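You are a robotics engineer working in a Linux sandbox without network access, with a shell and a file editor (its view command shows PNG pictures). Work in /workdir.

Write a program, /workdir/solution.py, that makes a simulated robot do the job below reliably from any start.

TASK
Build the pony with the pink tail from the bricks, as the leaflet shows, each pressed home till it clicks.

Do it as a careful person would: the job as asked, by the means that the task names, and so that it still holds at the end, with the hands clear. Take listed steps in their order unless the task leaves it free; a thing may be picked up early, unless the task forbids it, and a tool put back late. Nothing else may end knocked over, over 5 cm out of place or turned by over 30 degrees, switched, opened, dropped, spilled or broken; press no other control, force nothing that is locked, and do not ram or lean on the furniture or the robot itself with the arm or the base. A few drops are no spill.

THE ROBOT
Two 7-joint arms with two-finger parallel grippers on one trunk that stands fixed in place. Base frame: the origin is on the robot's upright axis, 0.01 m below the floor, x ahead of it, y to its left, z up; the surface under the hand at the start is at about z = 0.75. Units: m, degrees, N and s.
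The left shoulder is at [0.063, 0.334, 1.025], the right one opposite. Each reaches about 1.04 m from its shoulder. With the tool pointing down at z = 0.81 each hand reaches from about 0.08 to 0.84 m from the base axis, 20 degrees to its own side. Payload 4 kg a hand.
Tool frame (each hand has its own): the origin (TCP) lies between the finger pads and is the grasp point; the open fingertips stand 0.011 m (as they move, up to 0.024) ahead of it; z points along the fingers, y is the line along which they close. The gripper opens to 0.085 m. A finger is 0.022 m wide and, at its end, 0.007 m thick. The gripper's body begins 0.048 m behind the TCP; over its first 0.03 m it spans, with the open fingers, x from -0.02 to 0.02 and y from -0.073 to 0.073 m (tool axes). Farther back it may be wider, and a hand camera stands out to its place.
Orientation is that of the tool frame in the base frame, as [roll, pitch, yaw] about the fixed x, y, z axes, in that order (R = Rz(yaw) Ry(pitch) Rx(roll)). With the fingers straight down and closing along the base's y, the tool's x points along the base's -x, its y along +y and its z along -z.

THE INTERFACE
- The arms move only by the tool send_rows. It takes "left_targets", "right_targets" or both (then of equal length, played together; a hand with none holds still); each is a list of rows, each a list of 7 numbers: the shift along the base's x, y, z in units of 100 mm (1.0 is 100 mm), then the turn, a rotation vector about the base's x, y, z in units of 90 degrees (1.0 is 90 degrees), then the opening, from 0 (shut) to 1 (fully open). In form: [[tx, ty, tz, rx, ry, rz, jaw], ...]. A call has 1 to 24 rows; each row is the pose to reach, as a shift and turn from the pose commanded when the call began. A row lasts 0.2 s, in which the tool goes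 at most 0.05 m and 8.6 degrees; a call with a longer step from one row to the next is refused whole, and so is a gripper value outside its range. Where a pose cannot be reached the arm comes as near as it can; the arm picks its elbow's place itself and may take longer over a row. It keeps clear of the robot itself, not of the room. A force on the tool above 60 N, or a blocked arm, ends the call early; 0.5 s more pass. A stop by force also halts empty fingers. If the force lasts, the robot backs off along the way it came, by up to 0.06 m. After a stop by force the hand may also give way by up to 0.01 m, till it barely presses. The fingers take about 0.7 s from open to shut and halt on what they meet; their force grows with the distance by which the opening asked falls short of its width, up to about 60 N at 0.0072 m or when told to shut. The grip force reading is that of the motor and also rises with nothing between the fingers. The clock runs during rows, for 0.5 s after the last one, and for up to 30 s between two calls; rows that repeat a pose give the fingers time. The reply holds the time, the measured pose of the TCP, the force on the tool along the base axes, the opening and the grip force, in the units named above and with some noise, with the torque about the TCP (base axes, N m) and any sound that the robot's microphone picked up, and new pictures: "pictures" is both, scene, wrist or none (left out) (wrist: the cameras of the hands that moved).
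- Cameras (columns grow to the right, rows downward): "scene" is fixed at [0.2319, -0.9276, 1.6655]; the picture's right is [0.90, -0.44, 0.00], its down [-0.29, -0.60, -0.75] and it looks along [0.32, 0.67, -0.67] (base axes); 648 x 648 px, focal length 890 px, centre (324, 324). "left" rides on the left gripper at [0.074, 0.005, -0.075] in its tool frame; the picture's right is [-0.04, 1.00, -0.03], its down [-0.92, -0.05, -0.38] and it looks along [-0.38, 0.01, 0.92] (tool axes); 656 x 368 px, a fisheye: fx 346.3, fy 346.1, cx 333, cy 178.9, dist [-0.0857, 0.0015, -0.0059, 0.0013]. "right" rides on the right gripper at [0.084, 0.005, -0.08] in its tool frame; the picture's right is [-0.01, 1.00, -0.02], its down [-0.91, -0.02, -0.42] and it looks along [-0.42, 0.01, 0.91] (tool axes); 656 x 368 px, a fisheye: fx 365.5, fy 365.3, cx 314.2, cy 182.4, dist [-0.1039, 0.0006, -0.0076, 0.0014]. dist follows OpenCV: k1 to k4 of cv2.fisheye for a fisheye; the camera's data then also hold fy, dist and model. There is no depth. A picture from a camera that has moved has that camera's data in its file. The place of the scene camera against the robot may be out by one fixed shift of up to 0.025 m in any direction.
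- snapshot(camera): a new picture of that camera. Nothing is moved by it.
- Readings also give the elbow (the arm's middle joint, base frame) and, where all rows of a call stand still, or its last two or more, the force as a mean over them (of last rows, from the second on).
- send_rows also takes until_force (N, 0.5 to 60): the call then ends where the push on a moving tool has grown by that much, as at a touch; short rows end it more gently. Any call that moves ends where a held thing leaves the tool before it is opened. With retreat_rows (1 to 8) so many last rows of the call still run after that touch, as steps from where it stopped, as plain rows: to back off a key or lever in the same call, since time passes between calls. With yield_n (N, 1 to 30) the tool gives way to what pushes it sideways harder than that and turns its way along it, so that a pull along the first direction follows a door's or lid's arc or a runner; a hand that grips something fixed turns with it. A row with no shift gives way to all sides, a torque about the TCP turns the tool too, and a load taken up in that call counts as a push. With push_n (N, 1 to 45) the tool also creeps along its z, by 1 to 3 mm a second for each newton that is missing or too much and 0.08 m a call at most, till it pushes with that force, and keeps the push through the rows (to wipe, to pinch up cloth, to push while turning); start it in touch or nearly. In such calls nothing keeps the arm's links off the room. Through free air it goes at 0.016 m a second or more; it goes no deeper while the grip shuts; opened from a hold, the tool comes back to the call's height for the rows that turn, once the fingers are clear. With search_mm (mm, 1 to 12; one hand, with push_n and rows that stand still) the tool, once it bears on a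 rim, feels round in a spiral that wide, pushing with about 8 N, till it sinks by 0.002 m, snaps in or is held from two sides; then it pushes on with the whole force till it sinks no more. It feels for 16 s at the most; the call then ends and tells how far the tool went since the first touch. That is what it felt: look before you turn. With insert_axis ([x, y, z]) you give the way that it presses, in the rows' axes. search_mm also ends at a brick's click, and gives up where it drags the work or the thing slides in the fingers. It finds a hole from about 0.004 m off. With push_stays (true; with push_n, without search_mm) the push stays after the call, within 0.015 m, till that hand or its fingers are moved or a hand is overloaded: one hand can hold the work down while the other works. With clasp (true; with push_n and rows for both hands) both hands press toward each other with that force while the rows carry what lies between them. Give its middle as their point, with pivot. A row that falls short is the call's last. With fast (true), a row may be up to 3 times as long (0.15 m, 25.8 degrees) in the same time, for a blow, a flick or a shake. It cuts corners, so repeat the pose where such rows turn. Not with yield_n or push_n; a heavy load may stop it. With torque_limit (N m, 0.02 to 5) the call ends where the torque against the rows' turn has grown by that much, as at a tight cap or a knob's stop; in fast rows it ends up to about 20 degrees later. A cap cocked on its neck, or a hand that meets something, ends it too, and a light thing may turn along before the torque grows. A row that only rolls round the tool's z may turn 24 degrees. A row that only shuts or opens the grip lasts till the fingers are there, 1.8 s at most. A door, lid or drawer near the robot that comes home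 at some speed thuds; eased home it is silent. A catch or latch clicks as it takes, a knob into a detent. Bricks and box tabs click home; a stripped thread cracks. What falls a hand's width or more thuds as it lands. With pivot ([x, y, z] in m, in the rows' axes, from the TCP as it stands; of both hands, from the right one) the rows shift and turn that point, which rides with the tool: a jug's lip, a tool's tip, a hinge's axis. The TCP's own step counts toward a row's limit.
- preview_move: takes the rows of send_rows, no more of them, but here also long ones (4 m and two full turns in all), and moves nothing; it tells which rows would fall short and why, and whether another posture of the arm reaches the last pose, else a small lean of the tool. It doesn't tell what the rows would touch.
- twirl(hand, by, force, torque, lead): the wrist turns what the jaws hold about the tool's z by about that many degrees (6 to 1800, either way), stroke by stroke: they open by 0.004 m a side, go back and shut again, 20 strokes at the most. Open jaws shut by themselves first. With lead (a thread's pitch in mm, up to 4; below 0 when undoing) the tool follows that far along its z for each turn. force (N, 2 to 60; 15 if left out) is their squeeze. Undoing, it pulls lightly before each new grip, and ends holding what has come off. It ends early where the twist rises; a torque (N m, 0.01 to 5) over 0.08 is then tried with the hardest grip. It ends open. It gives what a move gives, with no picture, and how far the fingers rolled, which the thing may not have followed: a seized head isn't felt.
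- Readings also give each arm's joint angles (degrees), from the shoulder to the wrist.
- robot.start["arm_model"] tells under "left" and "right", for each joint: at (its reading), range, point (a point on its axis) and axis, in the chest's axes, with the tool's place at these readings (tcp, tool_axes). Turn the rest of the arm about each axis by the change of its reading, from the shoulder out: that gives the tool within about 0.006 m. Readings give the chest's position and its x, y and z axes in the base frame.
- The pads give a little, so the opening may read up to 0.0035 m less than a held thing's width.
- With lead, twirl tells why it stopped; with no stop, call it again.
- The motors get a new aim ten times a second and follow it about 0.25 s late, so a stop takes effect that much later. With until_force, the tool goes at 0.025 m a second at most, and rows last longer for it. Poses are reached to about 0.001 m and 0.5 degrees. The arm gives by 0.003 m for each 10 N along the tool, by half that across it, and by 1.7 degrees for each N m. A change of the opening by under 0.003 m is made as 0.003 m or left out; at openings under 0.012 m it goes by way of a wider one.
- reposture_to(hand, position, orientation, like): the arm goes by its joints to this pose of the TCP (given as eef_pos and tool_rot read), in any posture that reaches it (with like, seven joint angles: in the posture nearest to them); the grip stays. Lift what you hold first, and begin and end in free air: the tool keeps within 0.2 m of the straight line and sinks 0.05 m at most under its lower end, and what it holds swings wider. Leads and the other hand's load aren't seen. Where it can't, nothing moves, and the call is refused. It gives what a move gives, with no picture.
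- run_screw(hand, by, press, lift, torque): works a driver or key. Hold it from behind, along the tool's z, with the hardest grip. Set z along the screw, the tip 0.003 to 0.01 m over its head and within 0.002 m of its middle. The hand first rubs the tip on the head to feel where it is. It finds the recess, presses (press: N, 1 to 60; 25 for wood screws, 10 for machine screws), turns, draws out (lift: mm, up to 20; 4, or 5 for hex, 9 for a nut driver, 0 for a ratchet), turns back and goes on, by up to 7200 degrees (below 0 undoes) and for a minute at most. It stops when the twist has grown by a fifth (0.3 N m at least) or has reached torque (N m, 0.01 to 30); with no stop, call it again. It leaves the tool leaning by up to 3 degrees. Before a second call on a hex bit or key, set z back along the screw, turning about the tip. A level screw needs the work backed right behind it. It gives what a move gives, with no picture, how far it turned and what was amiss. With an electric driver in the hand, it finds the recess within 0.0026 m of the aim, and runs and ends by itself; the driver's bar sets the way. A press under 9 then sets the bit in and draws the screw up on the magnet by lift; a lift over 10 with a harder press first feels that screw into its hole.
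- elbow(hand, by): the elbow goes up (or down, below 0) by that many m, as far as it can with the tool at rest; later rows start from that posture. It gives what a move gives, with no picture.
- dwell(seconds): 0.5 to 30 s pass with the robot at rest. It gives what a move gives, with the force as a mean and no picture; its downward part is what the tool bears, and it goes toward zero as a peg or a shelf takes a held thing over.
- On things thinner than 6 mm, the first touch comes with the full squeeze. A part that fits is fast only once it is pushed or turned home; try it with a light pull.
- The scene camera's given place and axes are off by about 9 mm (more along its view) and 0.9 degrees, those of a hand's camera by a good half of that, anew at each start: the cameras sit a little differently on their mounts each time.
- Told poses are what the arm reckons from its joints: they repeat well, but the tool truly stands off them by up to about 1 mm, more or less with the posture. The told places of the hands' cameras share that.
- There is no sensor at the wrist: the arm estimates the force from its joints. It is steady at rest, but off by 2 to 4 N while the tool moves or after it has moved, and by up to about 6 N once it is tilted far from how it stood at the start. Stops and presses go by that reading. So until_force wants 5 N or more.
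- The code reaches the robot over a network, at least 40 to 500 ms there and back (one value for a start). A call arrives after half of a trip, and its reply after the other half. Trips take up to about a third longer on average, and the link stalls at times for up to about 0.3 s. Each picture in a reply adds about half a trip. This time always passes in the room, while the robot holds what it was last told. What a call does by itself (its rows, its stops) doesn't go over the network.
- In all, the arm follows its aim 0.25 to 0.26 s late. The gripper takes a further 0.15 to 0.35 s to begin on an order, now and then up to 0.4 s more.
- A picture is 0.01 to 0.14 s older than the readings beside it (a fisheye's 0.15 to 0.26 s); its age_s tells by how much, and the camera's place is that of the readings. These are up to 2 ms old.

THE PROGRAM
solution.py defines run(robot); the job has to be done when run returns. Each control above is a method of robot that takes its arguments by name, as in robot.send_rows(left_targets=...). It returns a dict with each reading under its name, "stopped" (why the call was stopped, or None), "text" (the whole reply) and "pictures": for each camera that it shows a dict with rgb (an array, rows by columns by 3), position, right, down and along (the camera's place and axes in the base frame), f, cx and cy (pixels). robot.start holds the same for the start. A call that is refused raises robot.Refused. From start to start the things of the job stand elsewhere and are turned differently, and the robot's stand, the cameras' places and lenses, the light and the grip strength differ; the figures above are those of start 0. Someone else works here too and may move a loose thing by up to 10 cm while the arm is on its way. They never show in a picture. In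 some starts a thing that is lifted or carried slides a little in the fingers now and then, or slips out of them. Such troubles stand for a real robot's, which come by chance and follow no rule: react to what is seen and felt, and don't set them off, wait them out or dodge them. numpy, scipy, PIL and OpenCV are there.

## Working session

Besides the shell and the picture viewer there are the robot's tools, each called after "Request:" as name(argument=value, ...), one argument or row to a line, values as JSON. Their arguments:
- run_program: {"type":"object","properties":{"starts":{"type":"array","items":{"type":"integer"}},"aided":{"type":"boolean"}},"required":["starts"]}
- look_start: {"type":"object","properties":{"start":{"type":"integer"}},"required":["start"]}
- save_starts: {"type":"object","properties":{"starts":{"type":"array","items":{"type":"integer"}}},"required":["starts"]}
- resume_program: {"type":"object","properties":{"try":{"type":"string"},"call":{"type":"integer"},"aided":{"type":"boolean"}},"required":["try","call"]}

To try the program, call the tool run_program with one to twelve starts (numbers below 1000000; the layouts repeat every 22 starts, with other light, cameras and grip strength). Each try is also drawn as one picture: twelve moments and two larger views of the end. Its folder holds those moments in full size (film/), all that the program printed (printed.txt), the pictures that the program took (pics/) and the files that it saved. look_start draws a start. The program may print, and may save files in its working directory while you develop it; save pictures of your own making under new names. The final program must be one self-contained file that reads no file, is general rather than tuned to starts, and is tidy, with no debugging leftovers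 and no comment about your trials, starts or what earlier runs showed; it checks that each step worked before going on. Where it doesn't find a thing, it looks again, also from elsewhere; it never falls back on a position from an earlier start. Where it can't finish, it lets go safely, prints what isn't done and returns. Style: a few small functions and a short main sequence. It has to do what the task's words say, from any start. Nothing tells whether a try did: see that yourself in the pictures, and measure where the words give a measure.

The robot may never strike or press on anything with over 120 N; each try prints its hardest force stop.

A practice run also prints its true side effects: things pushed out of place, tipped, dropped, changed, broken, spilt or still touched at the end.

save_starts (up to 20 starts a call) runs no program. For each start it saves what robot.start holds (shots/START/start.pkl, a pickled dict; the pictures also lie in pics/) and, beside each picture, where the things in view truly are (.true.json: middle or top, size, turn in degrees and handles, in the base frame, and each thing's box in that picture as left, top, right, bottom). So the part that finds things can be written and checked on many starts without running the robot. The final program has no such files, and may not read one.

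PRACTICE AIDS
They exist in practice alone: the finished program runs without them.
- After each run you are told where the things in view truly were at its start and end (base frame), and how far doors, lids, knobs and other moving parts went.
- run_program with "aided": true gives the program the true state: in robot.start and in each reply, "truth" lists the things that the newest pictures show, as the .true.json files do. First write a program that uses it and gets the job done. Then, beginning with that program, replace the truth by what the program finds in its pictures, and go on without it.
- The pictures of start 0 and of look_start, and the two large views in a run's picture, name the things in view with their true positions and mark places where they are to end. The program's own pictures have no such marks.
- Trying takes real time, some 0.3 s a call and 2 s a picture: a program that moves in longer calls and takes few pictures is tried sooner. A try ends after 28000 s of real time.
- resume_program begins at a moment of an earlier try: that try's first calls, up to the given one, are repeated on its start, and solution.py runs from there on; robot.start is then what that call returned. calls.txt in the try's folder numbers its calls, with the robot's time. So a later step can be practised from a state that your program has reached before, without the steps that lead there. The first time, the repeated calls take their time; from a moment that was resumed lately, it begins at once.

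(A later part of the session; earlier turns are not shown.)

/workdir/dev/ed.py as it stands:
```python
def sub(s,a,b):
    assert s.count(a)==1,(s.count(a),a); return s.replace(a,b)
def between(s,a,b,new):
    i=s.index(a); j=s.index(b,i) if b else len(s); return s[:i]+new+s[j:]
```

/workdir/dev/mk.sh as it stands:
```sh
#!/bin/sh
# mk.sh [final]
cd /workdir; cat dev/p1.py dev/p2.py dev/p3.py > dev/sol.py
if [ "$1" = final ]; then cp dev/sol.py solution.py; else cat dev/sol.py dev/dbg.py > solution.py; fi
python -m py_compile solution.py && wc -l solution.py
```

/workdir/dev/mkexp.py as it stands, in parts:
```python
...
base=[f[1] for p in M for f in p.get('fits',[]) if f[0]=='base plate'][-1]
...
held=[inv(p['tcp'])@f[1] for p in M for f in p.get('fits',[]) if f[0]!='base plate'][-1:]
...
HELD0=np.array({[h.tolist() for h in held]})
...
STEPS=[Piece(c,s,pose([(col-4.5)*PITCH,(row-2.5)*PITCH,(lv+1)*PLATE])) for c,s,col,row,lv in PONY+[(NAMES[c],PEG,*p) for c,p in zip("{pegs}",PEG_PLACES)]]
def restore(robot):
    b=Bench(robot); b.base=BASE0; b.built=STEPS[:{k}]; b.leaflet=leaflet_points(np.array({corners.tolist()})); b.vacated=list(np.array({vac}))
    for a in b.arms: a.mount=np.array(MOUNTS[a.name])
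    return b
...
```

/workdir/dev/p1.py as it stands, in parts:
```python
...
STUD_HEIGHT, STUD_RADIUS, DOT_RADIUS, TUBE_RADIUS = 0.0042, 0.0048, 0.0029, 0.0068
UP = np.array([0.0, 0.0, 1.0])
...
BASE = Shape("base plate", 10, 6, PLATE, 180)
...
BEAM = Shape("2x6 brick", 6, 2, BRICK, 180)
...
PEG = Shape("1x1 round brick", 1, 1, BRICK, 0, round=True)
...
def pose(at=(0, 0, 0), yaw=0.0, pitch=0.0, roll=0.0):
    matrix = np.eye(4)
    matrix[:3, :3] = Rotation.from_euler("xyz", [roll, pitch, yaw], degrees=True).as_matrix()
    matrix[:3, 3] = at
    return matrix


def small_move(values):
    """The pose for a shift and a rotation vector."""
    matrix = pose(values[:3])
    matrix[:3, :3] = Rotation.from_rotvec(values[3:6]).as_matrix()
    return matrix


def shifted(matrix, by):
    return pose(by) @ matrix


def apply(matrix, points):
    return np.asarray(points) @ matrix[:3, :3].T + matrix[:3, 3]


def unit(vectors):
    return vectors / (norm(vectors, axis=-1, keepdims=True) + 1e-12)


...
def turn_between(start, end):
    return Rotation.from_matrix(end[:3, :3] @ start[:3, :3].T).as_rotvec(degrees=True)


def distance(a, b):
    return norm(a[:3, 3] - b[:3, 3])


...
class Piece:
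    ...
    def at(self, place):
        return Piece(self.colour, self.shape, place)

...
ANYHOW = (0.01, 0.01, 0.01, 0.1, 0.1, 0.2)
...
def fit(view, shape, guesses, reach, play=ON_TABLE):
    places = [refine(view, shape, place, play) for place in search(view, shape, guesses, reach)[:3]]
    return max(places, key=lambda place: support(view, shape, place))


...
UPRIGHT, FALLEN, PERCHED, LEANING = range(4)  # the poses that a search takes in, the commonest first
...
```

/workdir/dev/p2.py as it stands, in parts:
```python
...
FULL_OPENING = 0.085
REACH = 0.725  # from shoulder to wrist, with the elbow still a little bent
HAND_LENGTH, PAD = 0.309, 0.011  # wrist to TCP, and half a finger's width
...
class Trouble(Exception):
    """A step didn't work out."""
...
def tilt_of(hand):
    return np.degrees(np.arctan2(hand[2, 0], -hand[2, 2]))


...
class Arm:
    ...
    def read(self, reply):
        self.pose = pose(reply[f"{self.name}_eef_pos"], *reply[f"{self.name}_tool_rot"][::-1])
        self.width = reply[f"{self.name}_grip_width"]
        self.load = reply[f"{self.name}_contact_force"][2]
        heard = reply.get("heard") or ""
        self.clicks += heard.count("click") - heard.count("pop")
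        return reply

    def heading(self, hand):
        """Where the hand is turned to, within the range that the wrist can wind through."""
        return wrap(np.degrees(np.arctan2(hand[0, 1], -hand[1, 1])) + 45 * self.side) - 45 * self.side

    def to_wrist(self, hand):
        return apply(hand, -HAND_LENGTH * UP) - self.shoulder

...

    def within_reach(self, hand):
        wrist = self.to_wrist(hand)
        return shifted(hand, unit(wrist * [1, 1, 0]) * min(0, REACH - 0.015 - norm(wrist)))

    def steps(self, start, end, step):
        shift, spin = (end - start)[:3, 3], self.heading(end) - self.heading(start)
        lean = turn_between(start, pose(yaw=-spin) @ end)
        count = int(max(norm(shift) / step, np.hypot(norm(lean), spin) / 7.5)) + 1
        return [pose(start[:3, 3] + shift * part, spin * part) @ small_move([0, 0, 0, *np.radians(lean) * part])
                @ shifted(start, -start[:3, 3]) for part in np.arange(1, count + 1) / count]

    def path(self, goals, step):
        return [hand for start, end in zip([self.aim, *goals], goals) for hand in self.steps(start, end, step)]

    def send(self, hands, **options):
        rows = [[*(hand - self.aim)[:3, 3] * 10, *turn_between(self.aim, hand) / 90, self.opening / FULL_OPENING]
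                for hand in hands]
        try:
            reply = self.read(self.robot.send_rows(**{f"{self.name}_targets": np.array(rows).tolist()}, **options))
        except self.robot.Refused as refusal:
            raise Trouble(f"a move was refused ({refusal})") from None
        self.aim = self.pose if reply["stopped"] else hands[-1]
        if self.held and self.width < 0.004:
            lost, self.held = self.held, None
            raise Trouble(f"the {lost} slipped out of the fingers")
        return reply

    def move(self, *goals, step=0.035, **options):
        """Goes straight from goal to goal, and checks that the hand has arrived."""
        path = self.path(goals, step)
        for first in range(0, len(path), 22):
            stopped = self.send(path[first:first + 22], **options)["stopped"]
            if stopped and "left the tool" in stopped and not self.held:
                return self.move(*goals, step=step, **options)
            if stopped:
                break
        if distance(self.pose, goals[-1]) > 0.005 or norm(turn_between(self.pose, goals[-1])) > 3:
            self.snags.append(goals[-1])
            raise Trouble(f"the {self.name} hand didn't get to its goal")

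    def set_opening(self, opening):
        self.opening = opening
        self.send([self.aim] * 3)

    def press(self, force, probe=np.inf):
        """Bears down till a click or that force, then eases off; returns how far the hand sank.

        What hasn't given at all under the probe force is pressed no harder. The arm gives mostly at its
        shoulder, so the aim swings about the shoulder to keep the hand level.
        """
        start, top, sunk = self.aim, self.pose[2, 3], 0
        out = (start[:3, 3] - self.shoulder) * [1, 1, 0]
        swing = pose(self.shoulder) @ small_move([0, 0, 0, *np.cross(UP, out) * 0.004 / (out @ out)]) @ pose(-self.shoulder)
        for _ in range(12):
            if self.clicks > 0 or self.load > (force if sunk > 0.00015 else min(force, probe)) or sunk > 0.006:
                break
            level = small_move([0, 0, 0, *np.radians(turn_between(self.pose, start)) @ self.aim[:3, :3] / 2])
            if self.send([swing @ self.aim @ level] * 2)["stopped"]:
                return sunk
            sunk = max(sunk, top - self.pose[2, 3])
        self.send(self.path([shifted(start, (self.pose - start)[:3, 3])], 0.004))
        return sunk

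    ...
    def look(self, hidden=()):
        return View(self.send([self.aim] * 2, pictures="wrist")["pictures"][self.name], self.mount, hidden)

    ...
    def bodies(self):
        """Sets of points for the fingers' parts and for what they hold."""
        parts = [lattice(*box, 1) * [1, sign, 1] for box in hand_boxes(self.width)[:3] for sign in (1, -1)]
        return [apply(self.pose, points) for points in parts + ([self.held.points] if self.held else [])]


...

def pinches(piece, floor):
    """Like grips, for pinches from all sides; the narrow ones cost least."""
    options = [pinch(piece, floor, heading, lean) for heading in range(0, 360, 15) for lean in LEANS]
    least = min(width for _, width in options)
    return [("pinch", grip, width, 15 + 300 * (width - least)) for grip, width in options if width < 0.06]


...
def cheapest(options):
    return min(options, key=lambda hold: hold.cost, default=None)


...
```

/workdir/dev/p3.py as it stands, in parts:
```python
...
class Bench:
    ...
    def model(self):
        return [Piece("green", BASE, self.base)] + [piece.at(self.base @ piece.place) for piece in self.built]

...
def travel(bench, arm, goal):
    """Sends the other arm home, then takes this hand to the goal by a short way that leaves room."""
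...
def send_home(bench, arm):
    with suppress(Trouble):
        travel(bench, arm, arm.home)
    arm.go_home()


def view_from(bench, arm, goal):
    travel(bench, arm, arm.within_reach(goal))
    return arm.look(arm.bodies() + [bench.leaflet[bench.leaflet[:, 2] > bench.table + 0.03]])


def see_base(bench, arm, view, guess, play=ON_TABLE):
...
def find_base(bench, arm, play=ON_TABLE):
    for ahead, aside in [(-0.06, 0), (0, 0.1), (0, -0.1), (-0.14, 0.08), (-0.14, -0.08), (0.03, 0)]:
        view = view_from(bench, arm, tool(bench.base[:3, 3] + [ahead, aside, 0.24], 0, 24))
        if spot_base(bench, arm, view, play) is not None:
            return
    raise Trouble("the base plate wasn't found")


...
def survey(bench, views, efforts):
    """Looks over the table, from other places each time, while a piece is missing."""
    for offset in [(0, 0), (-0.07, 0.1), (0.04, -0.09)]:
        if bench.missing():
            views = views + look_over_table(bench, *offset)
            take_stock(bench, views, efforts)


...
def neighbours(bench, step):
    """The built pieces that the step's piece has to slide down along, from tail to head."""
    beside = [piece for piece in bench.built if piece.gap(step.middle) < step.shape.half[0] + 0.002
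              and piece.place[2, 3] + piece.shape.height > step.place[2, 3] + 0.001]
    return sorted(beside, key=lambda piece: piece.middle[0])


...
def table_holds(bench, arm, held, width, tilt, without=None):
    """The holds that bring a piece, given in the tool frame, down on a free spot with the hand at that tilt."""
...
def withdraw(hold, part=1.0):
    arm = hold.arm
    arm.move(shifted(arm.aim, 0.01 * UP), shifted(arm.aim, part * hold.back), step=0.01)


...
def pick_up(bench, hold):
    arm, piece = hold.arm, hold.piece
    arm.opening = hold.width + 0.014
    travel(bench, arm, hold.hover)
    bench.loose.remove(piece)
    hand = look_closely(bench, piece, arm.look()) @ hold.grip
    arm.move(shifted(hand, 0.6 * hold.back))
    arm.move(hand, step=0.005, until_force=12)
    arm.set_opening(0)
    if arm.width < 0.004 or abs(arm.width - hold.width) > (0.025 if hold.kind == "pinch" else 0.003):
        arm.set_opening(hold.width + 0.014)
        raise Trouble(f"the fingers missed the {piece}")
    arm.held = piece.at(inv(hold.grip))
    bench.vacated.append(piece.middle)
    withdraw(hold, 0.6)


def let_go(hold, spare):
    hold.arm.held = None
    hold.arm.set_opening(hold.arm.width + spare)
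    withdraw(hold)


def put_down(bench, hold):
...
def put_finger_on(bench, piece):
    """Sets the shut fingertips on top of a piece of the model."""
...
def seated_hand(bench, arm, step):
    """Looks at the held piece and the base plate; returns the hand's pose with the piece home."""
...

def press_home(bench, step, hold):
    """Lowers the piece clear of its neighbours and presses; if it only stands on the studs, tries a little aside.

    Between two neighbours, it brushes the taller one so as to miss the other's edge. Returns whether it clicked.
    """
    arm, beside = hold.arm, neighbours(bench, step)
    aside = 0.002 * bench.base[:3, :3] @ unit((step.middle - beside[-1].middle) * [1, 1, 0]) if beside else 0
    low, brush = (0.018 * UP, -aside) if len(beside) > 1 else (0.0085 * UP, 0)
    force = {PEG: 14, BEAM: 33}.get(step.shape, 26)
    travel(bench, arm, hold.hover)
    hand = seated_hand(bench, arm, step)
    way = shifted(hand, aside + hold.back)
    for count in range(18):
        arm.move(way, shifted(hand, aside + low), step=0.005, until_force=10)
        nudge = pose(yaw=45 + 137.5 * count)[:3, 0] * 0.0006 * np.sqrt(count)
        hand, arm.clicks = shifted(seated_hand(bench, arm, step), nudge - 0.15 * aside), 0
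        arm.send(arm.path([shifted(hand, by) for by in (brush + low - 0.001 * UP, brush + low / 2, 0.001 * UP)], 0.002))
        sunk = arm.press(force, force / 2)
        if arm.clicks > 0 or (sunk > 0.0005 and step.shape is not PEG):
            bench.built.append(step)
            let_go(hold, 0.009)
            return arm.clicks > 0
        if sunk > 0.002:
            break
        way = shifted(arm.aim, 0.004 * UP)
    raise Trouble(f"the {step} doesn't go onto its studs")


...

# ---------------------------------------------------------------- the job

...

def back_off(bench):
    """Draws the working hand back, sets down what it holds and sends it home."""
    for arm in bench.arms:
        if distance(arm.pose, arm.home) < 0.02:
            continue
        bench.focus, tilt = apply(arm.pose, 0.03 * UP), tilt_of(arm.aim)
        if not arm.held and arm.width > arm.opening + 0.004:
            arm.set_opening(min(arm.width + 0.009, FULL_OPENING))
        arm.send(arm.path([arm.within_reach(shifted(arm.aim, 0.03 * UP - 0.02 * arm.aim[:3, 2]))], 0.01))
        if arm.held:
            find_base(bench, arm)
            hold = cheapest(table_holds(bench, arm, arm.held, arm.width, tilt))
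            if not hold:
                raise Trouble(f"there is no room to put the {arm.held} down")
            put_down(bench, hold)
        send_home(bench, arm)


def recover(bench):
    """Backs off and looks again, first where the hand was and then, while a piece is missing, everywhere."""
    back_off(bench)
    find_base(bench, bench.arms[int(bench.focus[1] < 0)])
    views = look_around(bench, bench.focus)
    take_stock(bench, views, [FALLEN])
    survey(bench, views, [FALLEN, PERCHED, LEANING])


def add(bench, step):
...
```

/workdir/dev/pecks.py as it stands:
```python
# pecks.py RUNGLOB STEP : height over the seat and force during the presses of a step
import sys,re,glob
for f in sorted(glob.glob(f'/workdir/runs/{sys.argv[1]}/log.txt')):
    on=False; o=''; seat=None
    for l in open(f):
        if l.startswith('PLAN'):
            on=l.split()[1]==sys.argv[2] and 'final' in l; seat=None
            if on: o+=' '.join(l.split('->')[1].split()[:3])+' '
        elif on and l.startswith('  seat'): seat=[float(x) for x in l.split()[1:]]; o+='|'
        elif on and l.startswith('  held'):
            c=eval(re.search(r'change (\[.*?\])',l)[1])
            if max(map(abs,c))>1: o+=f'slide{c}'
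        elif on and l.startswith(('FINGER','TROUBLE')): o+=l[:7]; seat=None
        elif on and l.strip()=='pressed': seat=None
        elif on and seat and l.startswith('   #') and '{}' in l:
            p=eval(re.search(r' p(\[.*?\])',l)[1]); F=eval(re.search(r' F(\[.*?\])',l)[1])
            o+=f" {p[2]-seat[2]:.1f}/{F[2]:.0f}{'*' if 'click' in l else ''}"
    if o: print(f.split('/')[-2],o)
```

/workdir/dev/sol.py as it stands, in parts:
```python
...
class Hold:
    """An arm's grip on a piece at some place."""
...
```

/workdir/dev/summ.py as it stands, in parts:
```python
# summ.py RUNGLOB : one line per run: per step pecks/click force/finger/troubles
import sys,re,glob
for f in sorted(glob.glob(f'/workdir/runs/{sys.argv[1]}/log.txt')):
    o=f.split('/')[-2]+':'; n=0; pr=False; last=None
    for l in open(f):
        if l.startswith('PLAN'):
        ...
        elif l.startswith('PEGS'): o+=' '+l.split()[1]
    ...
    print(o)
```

```bash
cd /workdir && for i in 1 2 3; do cp dev/p$i.py dev/p${i}_v4.py; done; cat > /tmp/e.py <<'E'
import sys; sys.path.insert(0,'dev')
from ed import *
s=open('dev/p2.py').read()
s=sub(s,'''    def within_reach(self, hand):
        wrist = self.to_wrist(hand)
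        return shifted(hand, unit(wrist * [1, 1, 0]) * min(0, REACH - 0.015 - norm(wrist)))
''','''    def within_reach(self, hand, spare=0.015):
        wrist = self.to_wrist(hand)
        return shifted(hand, unit(wrist * [1, 1, 0]) * min(0, REACH - spare - norm(wrist)))
''')
s=sub(s,'''        return [hand for start, end in zip([self.aim, *goals], goals) for hand in self.steps(start, end, step)]
''','''        legs = zip([self.aim, *goals], goals)
        return [self.within_reach(hand, -0.003) for start, end in legs for hand in self.steps(start, end, step)]
''')
s=between(s,'    def move(self','    def set_opening','''    def move(self, *goals, step=0.035, **options):
        """Goes straight from goal to goal, and checks that the hand keeps up."""
        path = self.path(goals, step)
        for part in (path[first:first + 22] for first in range(0, len(path), 22)):
            stopped = self.send(part, **options)["stopped"]
            if stopped and "left the tool" in stopped and not self.held:
                return self.move(*goals, step=step, **options)
            if distance(self.pose, part[-1]) > 0.005 or norm(turn_between(self.pose, part[-1])) > 3:
                self.aim = self.pose
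                self.snags.append(goals[-1])
                raise Trouble(f"the {self.name} hand didn't get to its goal")

''')
s=sub(s,'''        What hasn't given at all under the probe force is pressed no harder. The arm gives mostly at its
        shoulder, so the aim swings about the shoulder to keep the hand level.
''','''        Only what gives is pressed harder than with the probe force. The arm yields mostly at its shoulder,
        so the aim swings about the shoulder to keep the hand level.
''')
s=sub(s,'''            if self.clicks > 0 or self.load > (force if sunk > 0.00015 else min(force, probe)) or sunk > 0.006:
''','''            limit = min(force, probe * (1 + (sunk > 0.00015) + (sunk > 0.0007)))
            if self.clicks > 0 or self.load > limit or sunk > 0.006:
''')
s=sub(s,'''def pinches(piece, floor):
    """Like grips, for pinches from all sides; the narrow ones cost least."""
''','''def endwise(grip):
    """Whether a pad bears on the piece's hollow underside, where it wedges if it squeezes hard."""
    return abs(grip[2, 1]) > 0.75


def pinches(piece, floor):
    """Like grips, for pinches from all sides; the narrow ones cost least."""
''')
s=sub(s,'''    return [("pinch", grip, width, 15 + 300 * (width - least)) for grip, width in options if width < 0.06]
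''','''    return [("pinch", grip, width, 15 + 300 * (width - least) + 10 * endwise(grip))
            for grip, width in options if width < 0.06]
''')
open('dev/p2.py','w').write(s)
s=open('dev/p3.py').read()
s=sub(s,'''    travel(bench, arm, arm.within_reach(goal))
''','''    travel(bench, arm, arm.within_reach(goal))
    if not arm.held and arm.opening < FULL_OPENING:
        arm.set_opening(FULL_OPENING)
''')
s=sub(s,'''    arm.set_opening(0)
    if arm.width < 0.004 or''','''    arm.set_opening(piece.shape.height + STUD_HEIGHT - 0.001 if endwise(hold.grip) else 0)
    if arm.width < 0.004 or''')
s=between(s,'def press_home(','# ---------------------------------------------------------------- the job','''def way_down(bench, step):
    """Offsets from the seat along which the piece goes down; the first is clear of its neighbours.

    It closes up to a neighbour only below that one's edge. Between two, it brushes the taller to miss the other.
    """
    beside = neighbours(bench, step)
    if not beside:
        return np.outer([0.0085, 0.001], UP)
    away = bench.base[:3, :3] @ unit((step.middle - beside[-1].middle) * [1, 1, 0])
    low = min(7.5, 1000 * beside[0].shape.height - 1.6)
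    offsets = [(2, 18), (-2.3, 17), (-2.3, 9)] if len(beside) > 1 else [(2, 8.5), (2, low), (-0.3, low - 0.2)]
    return np.array([*offsets, (-0.3, 1)]) @ [away, UP] / 1000


def has_caught(bench, arm, step):
    """Raises the piece a little; if the model comes along, sets it back and says so."""
    down = arm.aim
    arm.move(shifted(down, 0.007 * UP))
    view = arm.look(arm.bodies() + [piece.points for piece in bench.model()[1:]])
    place = fit(view, BASE, [bench.base, shifted(bench.base, 0.006 * UP)], 0.007, ANYHOW)
    caught = ((place - bench.base) @ step.place)[2, 3] > 0.0035
    if caught:
        arm.move(down)
    return caught


def press_home(bench, step, hold):
    """Lowers the piece and presses; if it only stands on the studs, tries a little aside. Tells whether it clicked."""
    arm, offsets = hold.arm, way_down(bench, step)
    force, probe = {PEG: (21, 7), BEAM: (33, 17)}.get(step.shape, (26, 13))
    travel(bench, arm, hold.hover)
    hand = seated_hand(bench, arm, step)
    over = [shifted(hand, offsets[0] * [1, 1, 0] + hold.back)]
    for count in range(18):
        arm.move(*over[count:], shifted(hand, offsets[0]), step=0.005, until_force=10)
        nudge = pose(yaw=45 + 137.5 * count)[:3, 0] * 0.00055 * np.sqrt(count % 9)
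        hand, arm.clicks = shifted(seated_hand(bench, arm, step), nudge), 0
        arm.send(arm.path([shifted(hand, offset) for offset in offsets], 0.002))
        sunk = arm.press(force, probe)
        if arm.clicks > 0 or has_caught(bench, arm, step):
            if arm.clicks <= 0 and sunk < 0.002:
                arm.press(force)
            bench.built.append(step)
            let_go(hold, 0.009)
            return arm.clicks > 0
        if sunk > 0.002:
            break
    raise Trouble(f"the {step} doesn't go onto its studs")


def press_with_finger(bench, step):
    """For a piece that slid in the fingers before it clicked."""
    for _ in range(2):
        hold = put_finger_on(bench, step.at(bench.base @ step.place))
        hold.arm.press(42)
        withdraw(hold)
        if hold.arm.clicks > 0:
            return True
    bench.built.remove(step)
    bench.loose.append(step.at(shifted(bench.base @ step.place, STUD_HEIGHT * UP)))
    raise Trouble(f"the {step} isn't on its studs")


''')
s=between(s,'def back_off(','def recover(','''def set_aside(bench, arm):
    """Puts the held piece down on a free spot."""
    tilt = tilt_of(inv(arm.held.place) if arm.held.place[2, 2] < -0.4 else arm.aim)
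    with suppress(Trouble):
        find_base(bench, arm)
    hold = arm.held and cheapest(table_holds(bench, arm, arm.held, arm.width, tilt))
    if not hold:
        raise Trouble("a piece couldn't be put down")
    put_down(bench, hold)


def back_off(bench):
    """Draws the working hand back, sets down what it holds and sends it home."""
    for arm in bench.arms:
        if distance(arm.pose, arm.home) < 0.02 and not arm.held:
            continue
        bench.focus = apply(arm.pose, 0.03 * UP)
        if not arm.held and arm.width > arm.opening + 0.004:
            arm.set_opening(min(arm.width + 0.009, FULL_OPENING))
        try:
            arm.move(arm.within_reach(shifted(arm.aim, 0.03 * UP - 0.02 * arm.aim[:3, 2])), step=0.01)
            if arm.held:
                set_aside(bench, arm)
        finally:
            send_home(bench, arm)


''')
open('dev/p3.py','w').write(s)
E
python /tmp/e.py && dev/mk.sh && cat dev/mkexp.py dev/e4.py
```

```text
1487 solution.py
# mkexp.py RUN CALL NBUILT expfile : solution.py = dev build + state at that call + experiment
from common import *
run,n,k,ef=sys.argv[1],int(sys.argv[2]),int(sys.argv[3]),sys.argv[4]
d=glob.glob(f'runs/{run}')[0]; M=[p for p in pickle.load(open(d+'/meta.pkl','rb')) if p['n']<=n]
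base=[f[1] for p in M for f in p.get('fits',[]) if f[0]=='base plate'][-1]
import re
ms=[re.match(r'MOUNT \[.*?\] (\[.*?\]) (\S+)',l) for l in open(d+'/log.txt') if l.startswith('MOUNT')]
cal=np.mean([eval(m[1]) for m in ms],axis=0)/1000
if [p for p in M if any(f[0]=='base plate' for f in p.get('fits',[]))][-1]['mount'][0,3]==0: base=pose(cal,float(ms[-1][2]))
base[2,3]=cal[2]
held=[inv(p['tcp'])@f[1] for p in M for f in p.get('fits',[]) if f[0]!='base plate'][-1:]
pegs=[l.split()[1] for l in open(d+'/log.txt') if l.startswith('PEGS')][0]
corners=[f for p in load(run)[12:17] for f in panels(View(p,p['mount']),base[2,3])][-1][1]
import re
vac=[(np.array(eval(x))/1000).tolist() for x in re.findall(r'PLAN .*?at(\[.*?\])',open(d+'/log.txt').read().split(f'#{n} ')[0])]
s=open('dev/sol.py').read()+f'''
MOUNTS={ {h:m.tolist() for h,m in mounts(M).items()} }
BASE0=pose({base[:3,3].tolist()},{yaw_of(base)})
HELD0=np.array({[h.tolist() for h in held]})
NAMES=dict(r='red',y='yellow',b='blue')
STEPS=[Piece(c,s,pose([(col-4.5)*PITCH,(row-2.5)*PITCH,(lv+1)*PLATE])) for c,s,col,row,lv in PONY+[(NAMES[c],PEG,*p) for c,p in zip("{pegs}",PEG_PLACES)]]
def restore(robot):
    b=Bench(robot); b.base=BASE0; b.built=STEPS[:{k}]; b.leaflet=leaflet_points(np.array({corners.tolist()})); b.vacated=list(np.array({vac}))
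    for a in b.arms: a.mount=np.array(MOUNTS[a.name])
    return b
'''+open(ef).read()+open('dev/dbg.py').read()
open('solution.py','w').write(s)
def run(robot):
    b=restore(robot)
    for st in STEPS[len(b.built):]: add(b,st)
    back_off(b)
```

```bash
cd /workdir && cat > /tmp/e.py <<'E'
import sys; sys.path.insert(0,'dev')
from ed import *
s=open('dev/p2.py').read()
s=between(s,'    def steps(self','    def send(','''    def steps(self, start, end, step):
        """Poses from start to end, drawn in where the hand's turning would stretch the arm."""
        shift, spin = (end - start)[:3, 3], self.heading(end) - self.heading(start)
        lean = turn_between(start, pose(yaw=-spin) @ end)
        count = int(max(norm(shift) / step, np.hypot(norm(lean), spin) / 7.5)) + 1
        reach = max(EASY_REACH, norm(self.to_wrist(start)), norm(self.to_wrist(end)))
        for part in np.arange(1, count + 1) / count:
            turned = small_move([0, 0, 0, *np.radians(lean) * part]) @ shifted(start, -start[:3, 3])
            yield self.within_reach(pose(start[:3, 3] + shift * part, spin * part) @ turned, reach)

    def path(self, goals, step):
        return [hand for start, end in zip([self.aim, *goals], goals) for hand in self.steps(start, end, step)]

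''')
s=sub(s,'''    def within_reach(self, hand, spare=0.015):
        wrist = self.to_wrist(hand)
        return shifted(hand, unit(wrist * [1, 1, 0]) * min(0, REACH - spare - norm(wrist)))
''','''    def within_reach(self, hand, reach=EASY_REACH):
        wrist = self.to_wrist(hand)
        return shifted(hand, unit(wrist * [1, 1, 0]) * min(0, reach - norm(wrist)))
''')
s=sub(s,'REACH = 0.725  # from','REACH, EASY_REACH = 0.725, 0.71  # from')
open('dev/p2.py','w').write(s)
s=open('dev/p3.py').read()
s=sub(s,'''    over = [shifted(hand, offsets[0] * [1, 1, 0] + hold.back)]
''','''    arm.move(shifted(hand, offsets[0] * [1, 1, 0] + hold.back))
''')
s=sub(s,'arm.move(*over[count:], shifted','arm.move(shifted')
open('dev/p3.py','w').write(s)
E
python /tmp/e.py && dev/mk.sh && cat > dev/e4.py <<'E'
def run(robot):
    b=restore(robot)
    if HOLD is not None: b.arms[HOLD[0]].held=STEPS[len(b.built)].at(HELD0[0])
    PRE(b)
    for st in STEPS[len(b.built):UPTO]: add(b,st)
    back_off(b)
E
cat > /tmp/x1.py <<'E'
def run(robot):
    b=restore(robot); st=STEPS[10]
    back_off(b); survey(b,[],[UPRIGHT])
    for st in STEPS[10:14]: add(b,st)
    back_off(b)
E
python dev/mkexp.py 025_start44 263 11 /tmp/x1.py
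```

```text
1489 solution.py
```

Request:
resume_program(
  try="025_start44",
  call=263,
  aided=true,
)

```text
start 44: the program ran to its end; ended at 838 s after 168 calls; force stops 0; side effects: none; picture: runs/026_start44/film.png
truly, at the start (base frame, m): green base plate middle [0.673, -0.129, 0.755], turned -108.0 degrees; purple two-by-two brick middle [0.603, 0.186, 0.762], turned 122.0 degrees; purple two-by-two brick middle [0.729, 0.243, 0.762], turned 70.0 degrees; pink round brick middle [0.536, -0.188, 0.762], turned 96.0 degrees; white two-by-two brick middle [0.687, -0.253, 0.762], turned -85.0 degrees; white two-by-two brick middle [0.523, 0.147, 0.762], turned -86.0 degrees; pink round brick middle [0.71, 0.042, 0.762], turned 78.0 degrees; white two-by-six brick middle [0.661, 0.125, 0.762], turned 79.0 degrees; pink two-by-two sloped brick middle [0.607, -0.391, 0.762], turned -87.0 degrees; white two-by-two sloped brick middle [0.531, -0.288, 0.762], turned -75.0 degrees; teal two-by-two building plate middle [0.714, 0.099, 0.755], turned 55.0 degrees; white two-by-two brick middle [0.513, -0.387, 0.762], turned 64.0 degrees; yellow two-by-two building tile middle [0.658, 0.029, 0.753], turned -78.0 degrees; white two-by-two brick middle [0.835, 0.226, 0.762], turned 91.0 degrees; white two-by-three brick middle [0.534, 0.088, 0.762], turned 175.0 degrees; pink two-by-two sloped brick middle [0.669, 0.227, 0.762], turned -98.0 degrees
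truly, at the end (base frame, m): green base plate middle [0.676, -0.122, 0.755], turned -107.0 degrees; purple two-by-two brick middle [0.681, -0.107, 0.768], turned 163.0 degrees; purple two-by-two brick middle [0.662, -0.168, 0.768], turned 73.0 degrees; pink round brick middle [0.69, -0.076, 0.768], turned 163.0 degrees; white two-by-two brick middle [0.662, -0.168, 0.826], turned -107.0 degrees; white two-by-two brick middle [0.662, -0.168, 0.787], turned -107.0 degrees; white two-by-six brick middle [0.672, -0.137, 0.806], turned 73.0 degrees; pink two-by-two sloped brick middle [0.69, -0.076, 0.806], turned 73.0 degrees; white two-by-two sloped brick middle [0.681, -0.107, 0.826], turned 73.0 degrees; teal two-by-two building plate middle [0.672, -0.137, 0.819], turned 73.0 degrees; white two-by-two brick middle [0.681, -0.107, 0.787], turned 163.0 degrees; yellow two-by-two building tile middle [0.672, -0.137, 0.824], turned 73.0 degrees; white two-by-two brick middle [0.662, -0.168, 0.845], turned 73.0 degrees; white two-by-three brick middle [0.66, -0.176, 0.864], turned 73.0 degrees; pink two-by-two sloped brick middle [0.669, 0.227, 0.762], turned -98.0 degrees; red round brick middle [0.785, 0.127, 0.762], turned -136.0 degrees
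Trying again: the white 2x2 brick isn't on its studs.
```

```bash
cd /workdir && python dev/summ.py '026_*'; grep -E "^PLAN|^FIND" runs/026_start44/log.txt | cut -c1-230; python dev/pecks.py '026_*' 10; cat > /tmp/x1.py <<'E'
def run(robot):
    b=restore(robot); st=STEPS[6]; arm=b.arms[0]; arm.held=st.at(HELD0[0]); arm.opening=0
    c=has_caught(b,arm,st); print('caught',c)
    print(arm.press(26),arm.clicks)
    b.built.append(st); let_go(Hold(0,arm,0,st,None,0,0.07*UP),0.009)
    if arm.clicks<=0: add(b,st)
    back_off(b)
E
python dev/mkexp.py 025_start46 188 6 /tmp/x1.py
```

```text
026_start44:F.F. <#56 white 2x2 brick isn't on its studs> 10R+:.15* 11:..12* 12:.9* 13:.14* END 306 s 34 pics
FIND effort 0 12 views 10 s 9 of 9 
PLAN 10 white 2x2 brick | right pinch az75 tilt18 reach0.588 cost16.0 at[661.0, -170.0, 818.0] up1.00 -> right down az0 tilt18 reach0.458 cost0.3 at[564.0, -122.0, 750.0] up1.00 REGRASP 2 s
PLAN 10 white 2x2 brick | right  az-2 tilt18 reach0.459 cost0.3 at[564.0, -122.0, 750.0] up1.00 -> right  az73 tilt18 reach0.586 cost1.2 at[663.0, -170.0, 814.0] up1.00 final 0 s
PLAN 11 white 2x2 brick | left  az1 tilt26 reach0.640 cost0.4 at[834.0, 226.0, 750.0] up1.00 -> left  az-17 tilt26 reach0.667 cost1.6 at[663.0, -170.0, 833.0] up1.00 final 0 s
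PLAN 12 yellow tile | right  az-77 tilt-10 reach0.683 cost5.7 at[657.0, 30.0, 750.0] up1.00 -> right  az73 tilt-10 reach0.685 cost5.3 at[672.0, -138.0, 820.0] up1.00 final 0 s
PLAN 13 white 2x3 brick | right  az85 tilt18 reach0.566 cost0.4 at[533.0, 89.0, 750.0] up1.00 -> right  az-17 tilt18 reach0.557 cost1.0 at[660.0, -176.0, 852.0] up1.00 final 0 s
026_start44 right az73 tilt18 | 45.1/-0| 3.2/4 2.7/9 1.0/10 -0.3/15* -0.3/1
```

Request:
resume_program(
  try="025_start46",
  call=188,
  aided=true,
)

```text
start 46: the program ran to its end; ended at 436 s after 13 calls; force stops 0; side effects: none; picture: runs/027_start46/film.png
truly, at the start (base frame, m): green base plate middle [0.663, -0.081, 0.751], turned -89.0 degrees; purple two-by-two brick middle [0.595, -0.367, 0.757], turned 86.0 degrees; purple two-by-two brick middle [0.684, 0.196, 0.757], turned 94.0 degrees; pink round brick middle [0.749, -0.342, 0.757], turned 82.0 degrees; white two-by-two brick middle [0.529, 0.124, 0.757], turned -79.0 degrees; white two-by-two brick middle [0.542, -0.129, 0.757], turned -101.0 degrees; pink round brick middle [0.665, -0.26, 0.757], turned 84.0 degrees; white two-by-six brick middle [0.575, 0.012, 0.757], turned 65.0 degrees; pink two-by-two sloped brick middle [0.632, 0.131, 0.757], turned -91.0 degrees; white two-by-two sloped brick middle [0.7, -0.219, 0.757], turned -77.0 degrees; teal two-by-two building plate middle [0.784, 0.162, 0.751], turned 101.0 degrees; white two-by-two brick middle [0.712, 0.081, 0.757], turned 38.0 degrees; yellow two-by-two building tile middle [0.688, 0.259, 0.749], turned -78.0 degrees; white two-by-two brick middle [0.622, -0.417, 0.757], turned 88.0 degrees; white two-by-three brick middle [0.577, -0.288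, 0.757], turned -101.0 degrees; pink two-by-two sloped brick middle [0.764, 0.112, 0.757], turned -86.0 degrees
truly, at the end (base frame, m): green base plate middle [0.662, -0.08, 0.751], turned -89.0 degrees; purple two-by-two brick middle [0.663, -0.128, 0.764], turned -179.0 degrees; purple two-by-two brick middle [0.662, -0.064, 0.764], turned 1.0 degrees; pink round brick middle [0.661, -0.032, 0.764], turned 91.0 degrees; white two-by-two brick middle [0.662, -0.064, 0.783], turned 1.0 degrees; white two-by-two brick middle [0.663, -0.128, 0.783], turned -89.0 degrees; pink round brick middle [0.661, -0.032, 0.783], turned 91.0 degrees; white two-by-six brick middle [0.575, 0.012, 0.757], turned 65.0 degrees; pink two-by-two sloped brick middle [0.661, -0.032, 0.802], turned 91.0 degrees; white two-by-two sloped brick middle [0.7, -0.219, 0.757], turned -77.0 degrees; teal two-by-two building plate middle [0.784, 0.162, 0.751], turned 101.0 degrees; white two-by-two brick middle [0.712, 0.081, 0.757], turned 38.0 degrees; yellow two-by-two building tile middle [0.688, 0.259, 0.749], turned -78.0 degrees; white two-by-two brick middle [0.622, -0.417, 0.757], turned 88.0 degrees; white two-by-three brick middle [0.577, -0.288, 0.757], turned -101.0 degrees; pink two-by-two sloped brick middle [0.764, 0.112, 0.757], turned -86.0 degrees
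caught True
0.0040000000000000036 1
```

```bash
cd /workdir && cut -c1-150 runs/027_start46/log.txt | sed 's/ j\[.*\] ez[0-9.]*//' | head -50; cat > /tmp/x1.py <<'E'
def run(robot):
    b=restore(robot)
    back_off(b); survey(b,[],[FALLEN])
    for st in STEPS[18:]: add(b,st)
    back_off(b)
E
python dev/mkexp.py 025_start54 497 18 /tmp/x1.py
```

```text
   #1 t416.1 send l {} p[662.4, -30.8, 833.4] F[1.0, 0.0, -1.7] w0.0315  
   #2 t417.2 send l {'pictures': 'wrist'} p[662.5, -30.6, 833.5] F[1.0, 0.1, -1.7] w0.0315  
   #3 t418.5 send l {} p[662.1, -30.3, 826.2] F[0.0, -0.2, -1.0] w0.0315  
  press
   #4 t419.6 send l {} p[661.7, -30.0, 823.7] F[-0.3, -0.2, 1.6] w0.0315  
   #5 t420.8 send l {} p[661.6, -30.2, 823.6] F[1.7, -1.1, 5.8] w0.0315  
   #6 t421.9 send l {} p[661.5, -30.2, 823.5] F[1.0, -0.7, 10.1] w0.0315  
   #7 t423.0 send l {} p[661.4, -30.0, 822.2] F[1.7, -0.8, 12.8] w0.0315 HEARD click 
   #8 t424.3 send l {} p[661.4, -30.1, 822.2] F[0.2, 0.0, 1.9] w0.0315  
  pressed
   #9 t426.0 send l {} p[661.4, -30.1, 821.4] F[0.9, -0.3, -0.9] w0.0405  
   #10 t428.5 send l {} p[661.6, -30.2, 891.5] F[0.1, 0.4, -1.1] w0.0405  
   #11 t430.2 send l {} p[661.2, -26.4, 940.6] F[-0.5, 0.3, -0.7] w0.0405  
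   #12 t434.4 send l {} p[499.0, 450.2, 998.6] F[-0.2, -0.2, -2.0] w0.0405  
   #13 t435.9 repo l {} p[500.0, 449.6, 999.8] F[-0.4, -0.1, -1.3] w0.0405  
END 23 s 1 pics
```

Request:
resume_program(
  try="025_start54",
  call=497,
  aided=true,
)

```text
start 54: the program ran to its end; ended at 1320 s after 155 calls; force stops 0; side effects: none; picture: runs/028_start54/film.png
truly, at the start (base frame, m): green base plate middle [0.687, 0.034, 0.753], turned -55.0 degrees; purple two-by-two brick middle [0.707, -0.248, 0.76], turned 113.0 degrees; purple two-by-two brick middle [0.603, 0.219, 0.76], turned 93.0 degrees; pink round brick middle [0.887, 0.333, 0.76], turned 100.0 degrees; white two-by-two brick middle [0.67, 0.395, 0.76], turned -107.0 degrees; white two-by-two brick middle [0.553, 0.348, 0.76], turned -111.0 degrees; pink round brick middle [0.602, -0.234, 0.76], turned 96.0 degrees; white two-by-six brick middle [0.755, 0.215, 0.76], turned 83.0 degrees; pink two-by-two sloped brick middle [0.77, -0.167, 0.76], turned -75.0 degrees; white two-by-two sloped brick middle [0.667, 0.17, 0.76], turned -39.0 degrees; teal two-by-two building plate middle [0.687, 0.241, 0.753], turned 137.0 degrees; white two-by-two brick middle [0.577, -0.031, 0.76], turned 111.0 degrees; yellow two-by-two building tile middle [0.745, 0.377, 0.751], turned -108.0 degrees; white two-by-two brick middle [0.63, 0.284, 0.76], turned 74.0 degrees; white two-by-three brick middle [0.67, -0.183, 0.76], turned 172.0 degrees; pink two-by-two sloped brick middle [0.588, -0.176, 0.76], turned -114.0 degrees
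truly, at the end (base frame, m): green base plate middle [0.626, -0.006, 0.753], turned -78.0 degrees; purple two-by-two brick middle [0.636, -0.053, 0.766], turned -168.0 degrees; purple two-by-two brick middle [0.622, 0.009, 0.766], turned 12.0 degrees; pink round brick middle [0.616, 0.04, 0.766], turned 12.0 degrees; white two-by-two brick middle [0.622, 0.009, 0.785], turned -168.0 degrees; white two-by-two brick middle [0.636, -0.053, 0.785], turned -168.0 degrees; pink round brick middle [0.616, 0.041, 0.786], turned 102.0 degrees; white two-by-six brick middle [0.629, -0.022, 0.805], turned 102.0 degrees; pink two-by-two sloped brick middle [0.636, -0.053, 0.882], turned 102.0 degrees; white two-by-two sloped brick middle [0.622, 0.009, 0.824], turned 102.0 degrees; teal two-by-two building plate middle [0.629, -0.022, 0.817], turned 102.0 degrees; white two-by-two brick middle [0.636, -0.053, 0.843], turned 102.0 degrees; yellow two-by-two building tile middle [0.629, -0.022, 0.822], turned -168.0 degrees; white two-by-two brick middle [0.636, -0.053, 0.824], turned 12.0 degrees; white two-by-three brick middle [0.638, -0.061, 0.862], turned 102.0 degrees; pink two-by-two sloped brick middle [0.616, 0.041, 0.805], turned 102.0 degrees
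```

```bash
cd /workdir; python dev/summ.py '028_*'; grep -E "^PLAN|^FIND" runs/028_start54/log.txt | cut -c1-230; grep -A8 "^PLAN 18" runs/028_start54/log.txt | head -9 | cut -c1-110
```

```text
028_start54: 18R+R+:.......4* 19:.2* END 265 s 42 pics
FIND effort 1 12 views 2 s 2 of 2 ['red 1x1 round brick [565.0, 264.0, 748.0] [-0.  0.  1.] [0.78, 0.77, 0.74]', 'yellow 1x1 round brick [927.0, -98.0, 748.0] [-1. -0. -0.] [0.81, 0.61, 0.55]']
PLAN 18 yellow 1x1 round brick | left pinch az-30 tilt50 reach0.720 cost27.2 at[927.0, -98.0, 748.0] up-0.00 -> left down az-30 tilt50 reach0.376 cost2.3 at[612.0, 372.0, 748.0] up-0.00 REGRASP 0 s
FIND effort 1 4 views 0 s 1 of 1 ['yellow 1x1 round brick [611.0, 372.0, 748.0] [-1. -0. -0.] [0.68, 0.6, 0.59]']
PLAN 18 yellow 1x1 round brick | left tip az-61 tilt-30 reach0.636 cost5.8 at[611.0, 372.0, 748.0] up-0.00 -> left down az-30 tilt60 reach0.364 cost3.8 at[611.0, 372.0, 750.0] up1.00 REGRASP 0 s
FIND effort 1 4 views 0 s 1 of 1 ['yellow 1x1 round brick [612.0, 372.0, 748.0] [ 0. -0.  1.] [0.8, 0.77, 0.75]']
PLAN 18 yellow 1x1 round brick | left  az0 tilt26 reach0.410 cost0.4 at[612.0, 372.0, 748.0] up1.00 -> left  az12 tilt26 reach0.550 cost2.2 at[590.0, -23.0, 754.0] up1.00 final 0 s
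PLAN 19 red 1x1 round brick | left  az-1 tilt18 reach0.410 cost0.3 at[565.0, 264.0, 748.0] up1.00 -> left  az-33 tilt18 reach0.485 cost1.1 at[574.0, 55.0, 754.0] up1.00 final 0 s
PLAN 18 yellow 1x1 round brick | left pinch az-30 tilt50 reach0.720 cost27.2 at[927.0, -98.0, 748.0] up-0.00 -
   #30 t1090.4 send r {} p[500.0, -450.5, 1000.0] F[1.3, 1.7, 2.0] w0.0851 j[-51, 13, -37, 108, 3, 40, 15] ez1
   #31 t1091.9 repo r {} p[499.5, -450.0, 999.6] F[1.7, 1.5, 1.8] w0.0851 j[-38, 11, -20, 109, -5, 40, 22] ez1
   #32 t1097.6 send l {} p[873.4, -67.5, 824.3] F[-0.4, -2.0, -0.7] w0.0373 j[20, 70, -12, 49, 14, 12, -2] ez1
   #33 t1098.7 send l {'pictures': 'wrist'} p[873.6, -67.1, 824.9] F[-0.8, -2.2, -1.4] w0.0373 j[20, 70, -12, 
   #34 t1100.4 send l {} p[892.9, -77.8, 803.1] F[0.3, -0.6, 0.1] w0.0373 j[23, 75, -9, 40, 13, 15, -4] ez1.13
   #35 t1102.8 send l {'until_force': 12} p[917.7, -93.1, 772.4] F[-0.5, -0.4, -0.4] w0.0373 j[24, 85, -11, 22
   #36 t1105.4 send l {} p[918.2, -92.4, 773.0] F[-0.7, -0.5, -1.7] w0.0232 j[24, 85, -11, 22, 12, 23, -1] ez1
   #37 t1107.3 send l {} p[892.3, -77.9, 804.9] F[2.1, 0.1, -2.5] w0.0232 j[23, 75, -9, 41, 13, 15, -4] ez1.14
```

```bash
cd /workdir && dev/mk.sh
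```

```text
1489 solution.py
```

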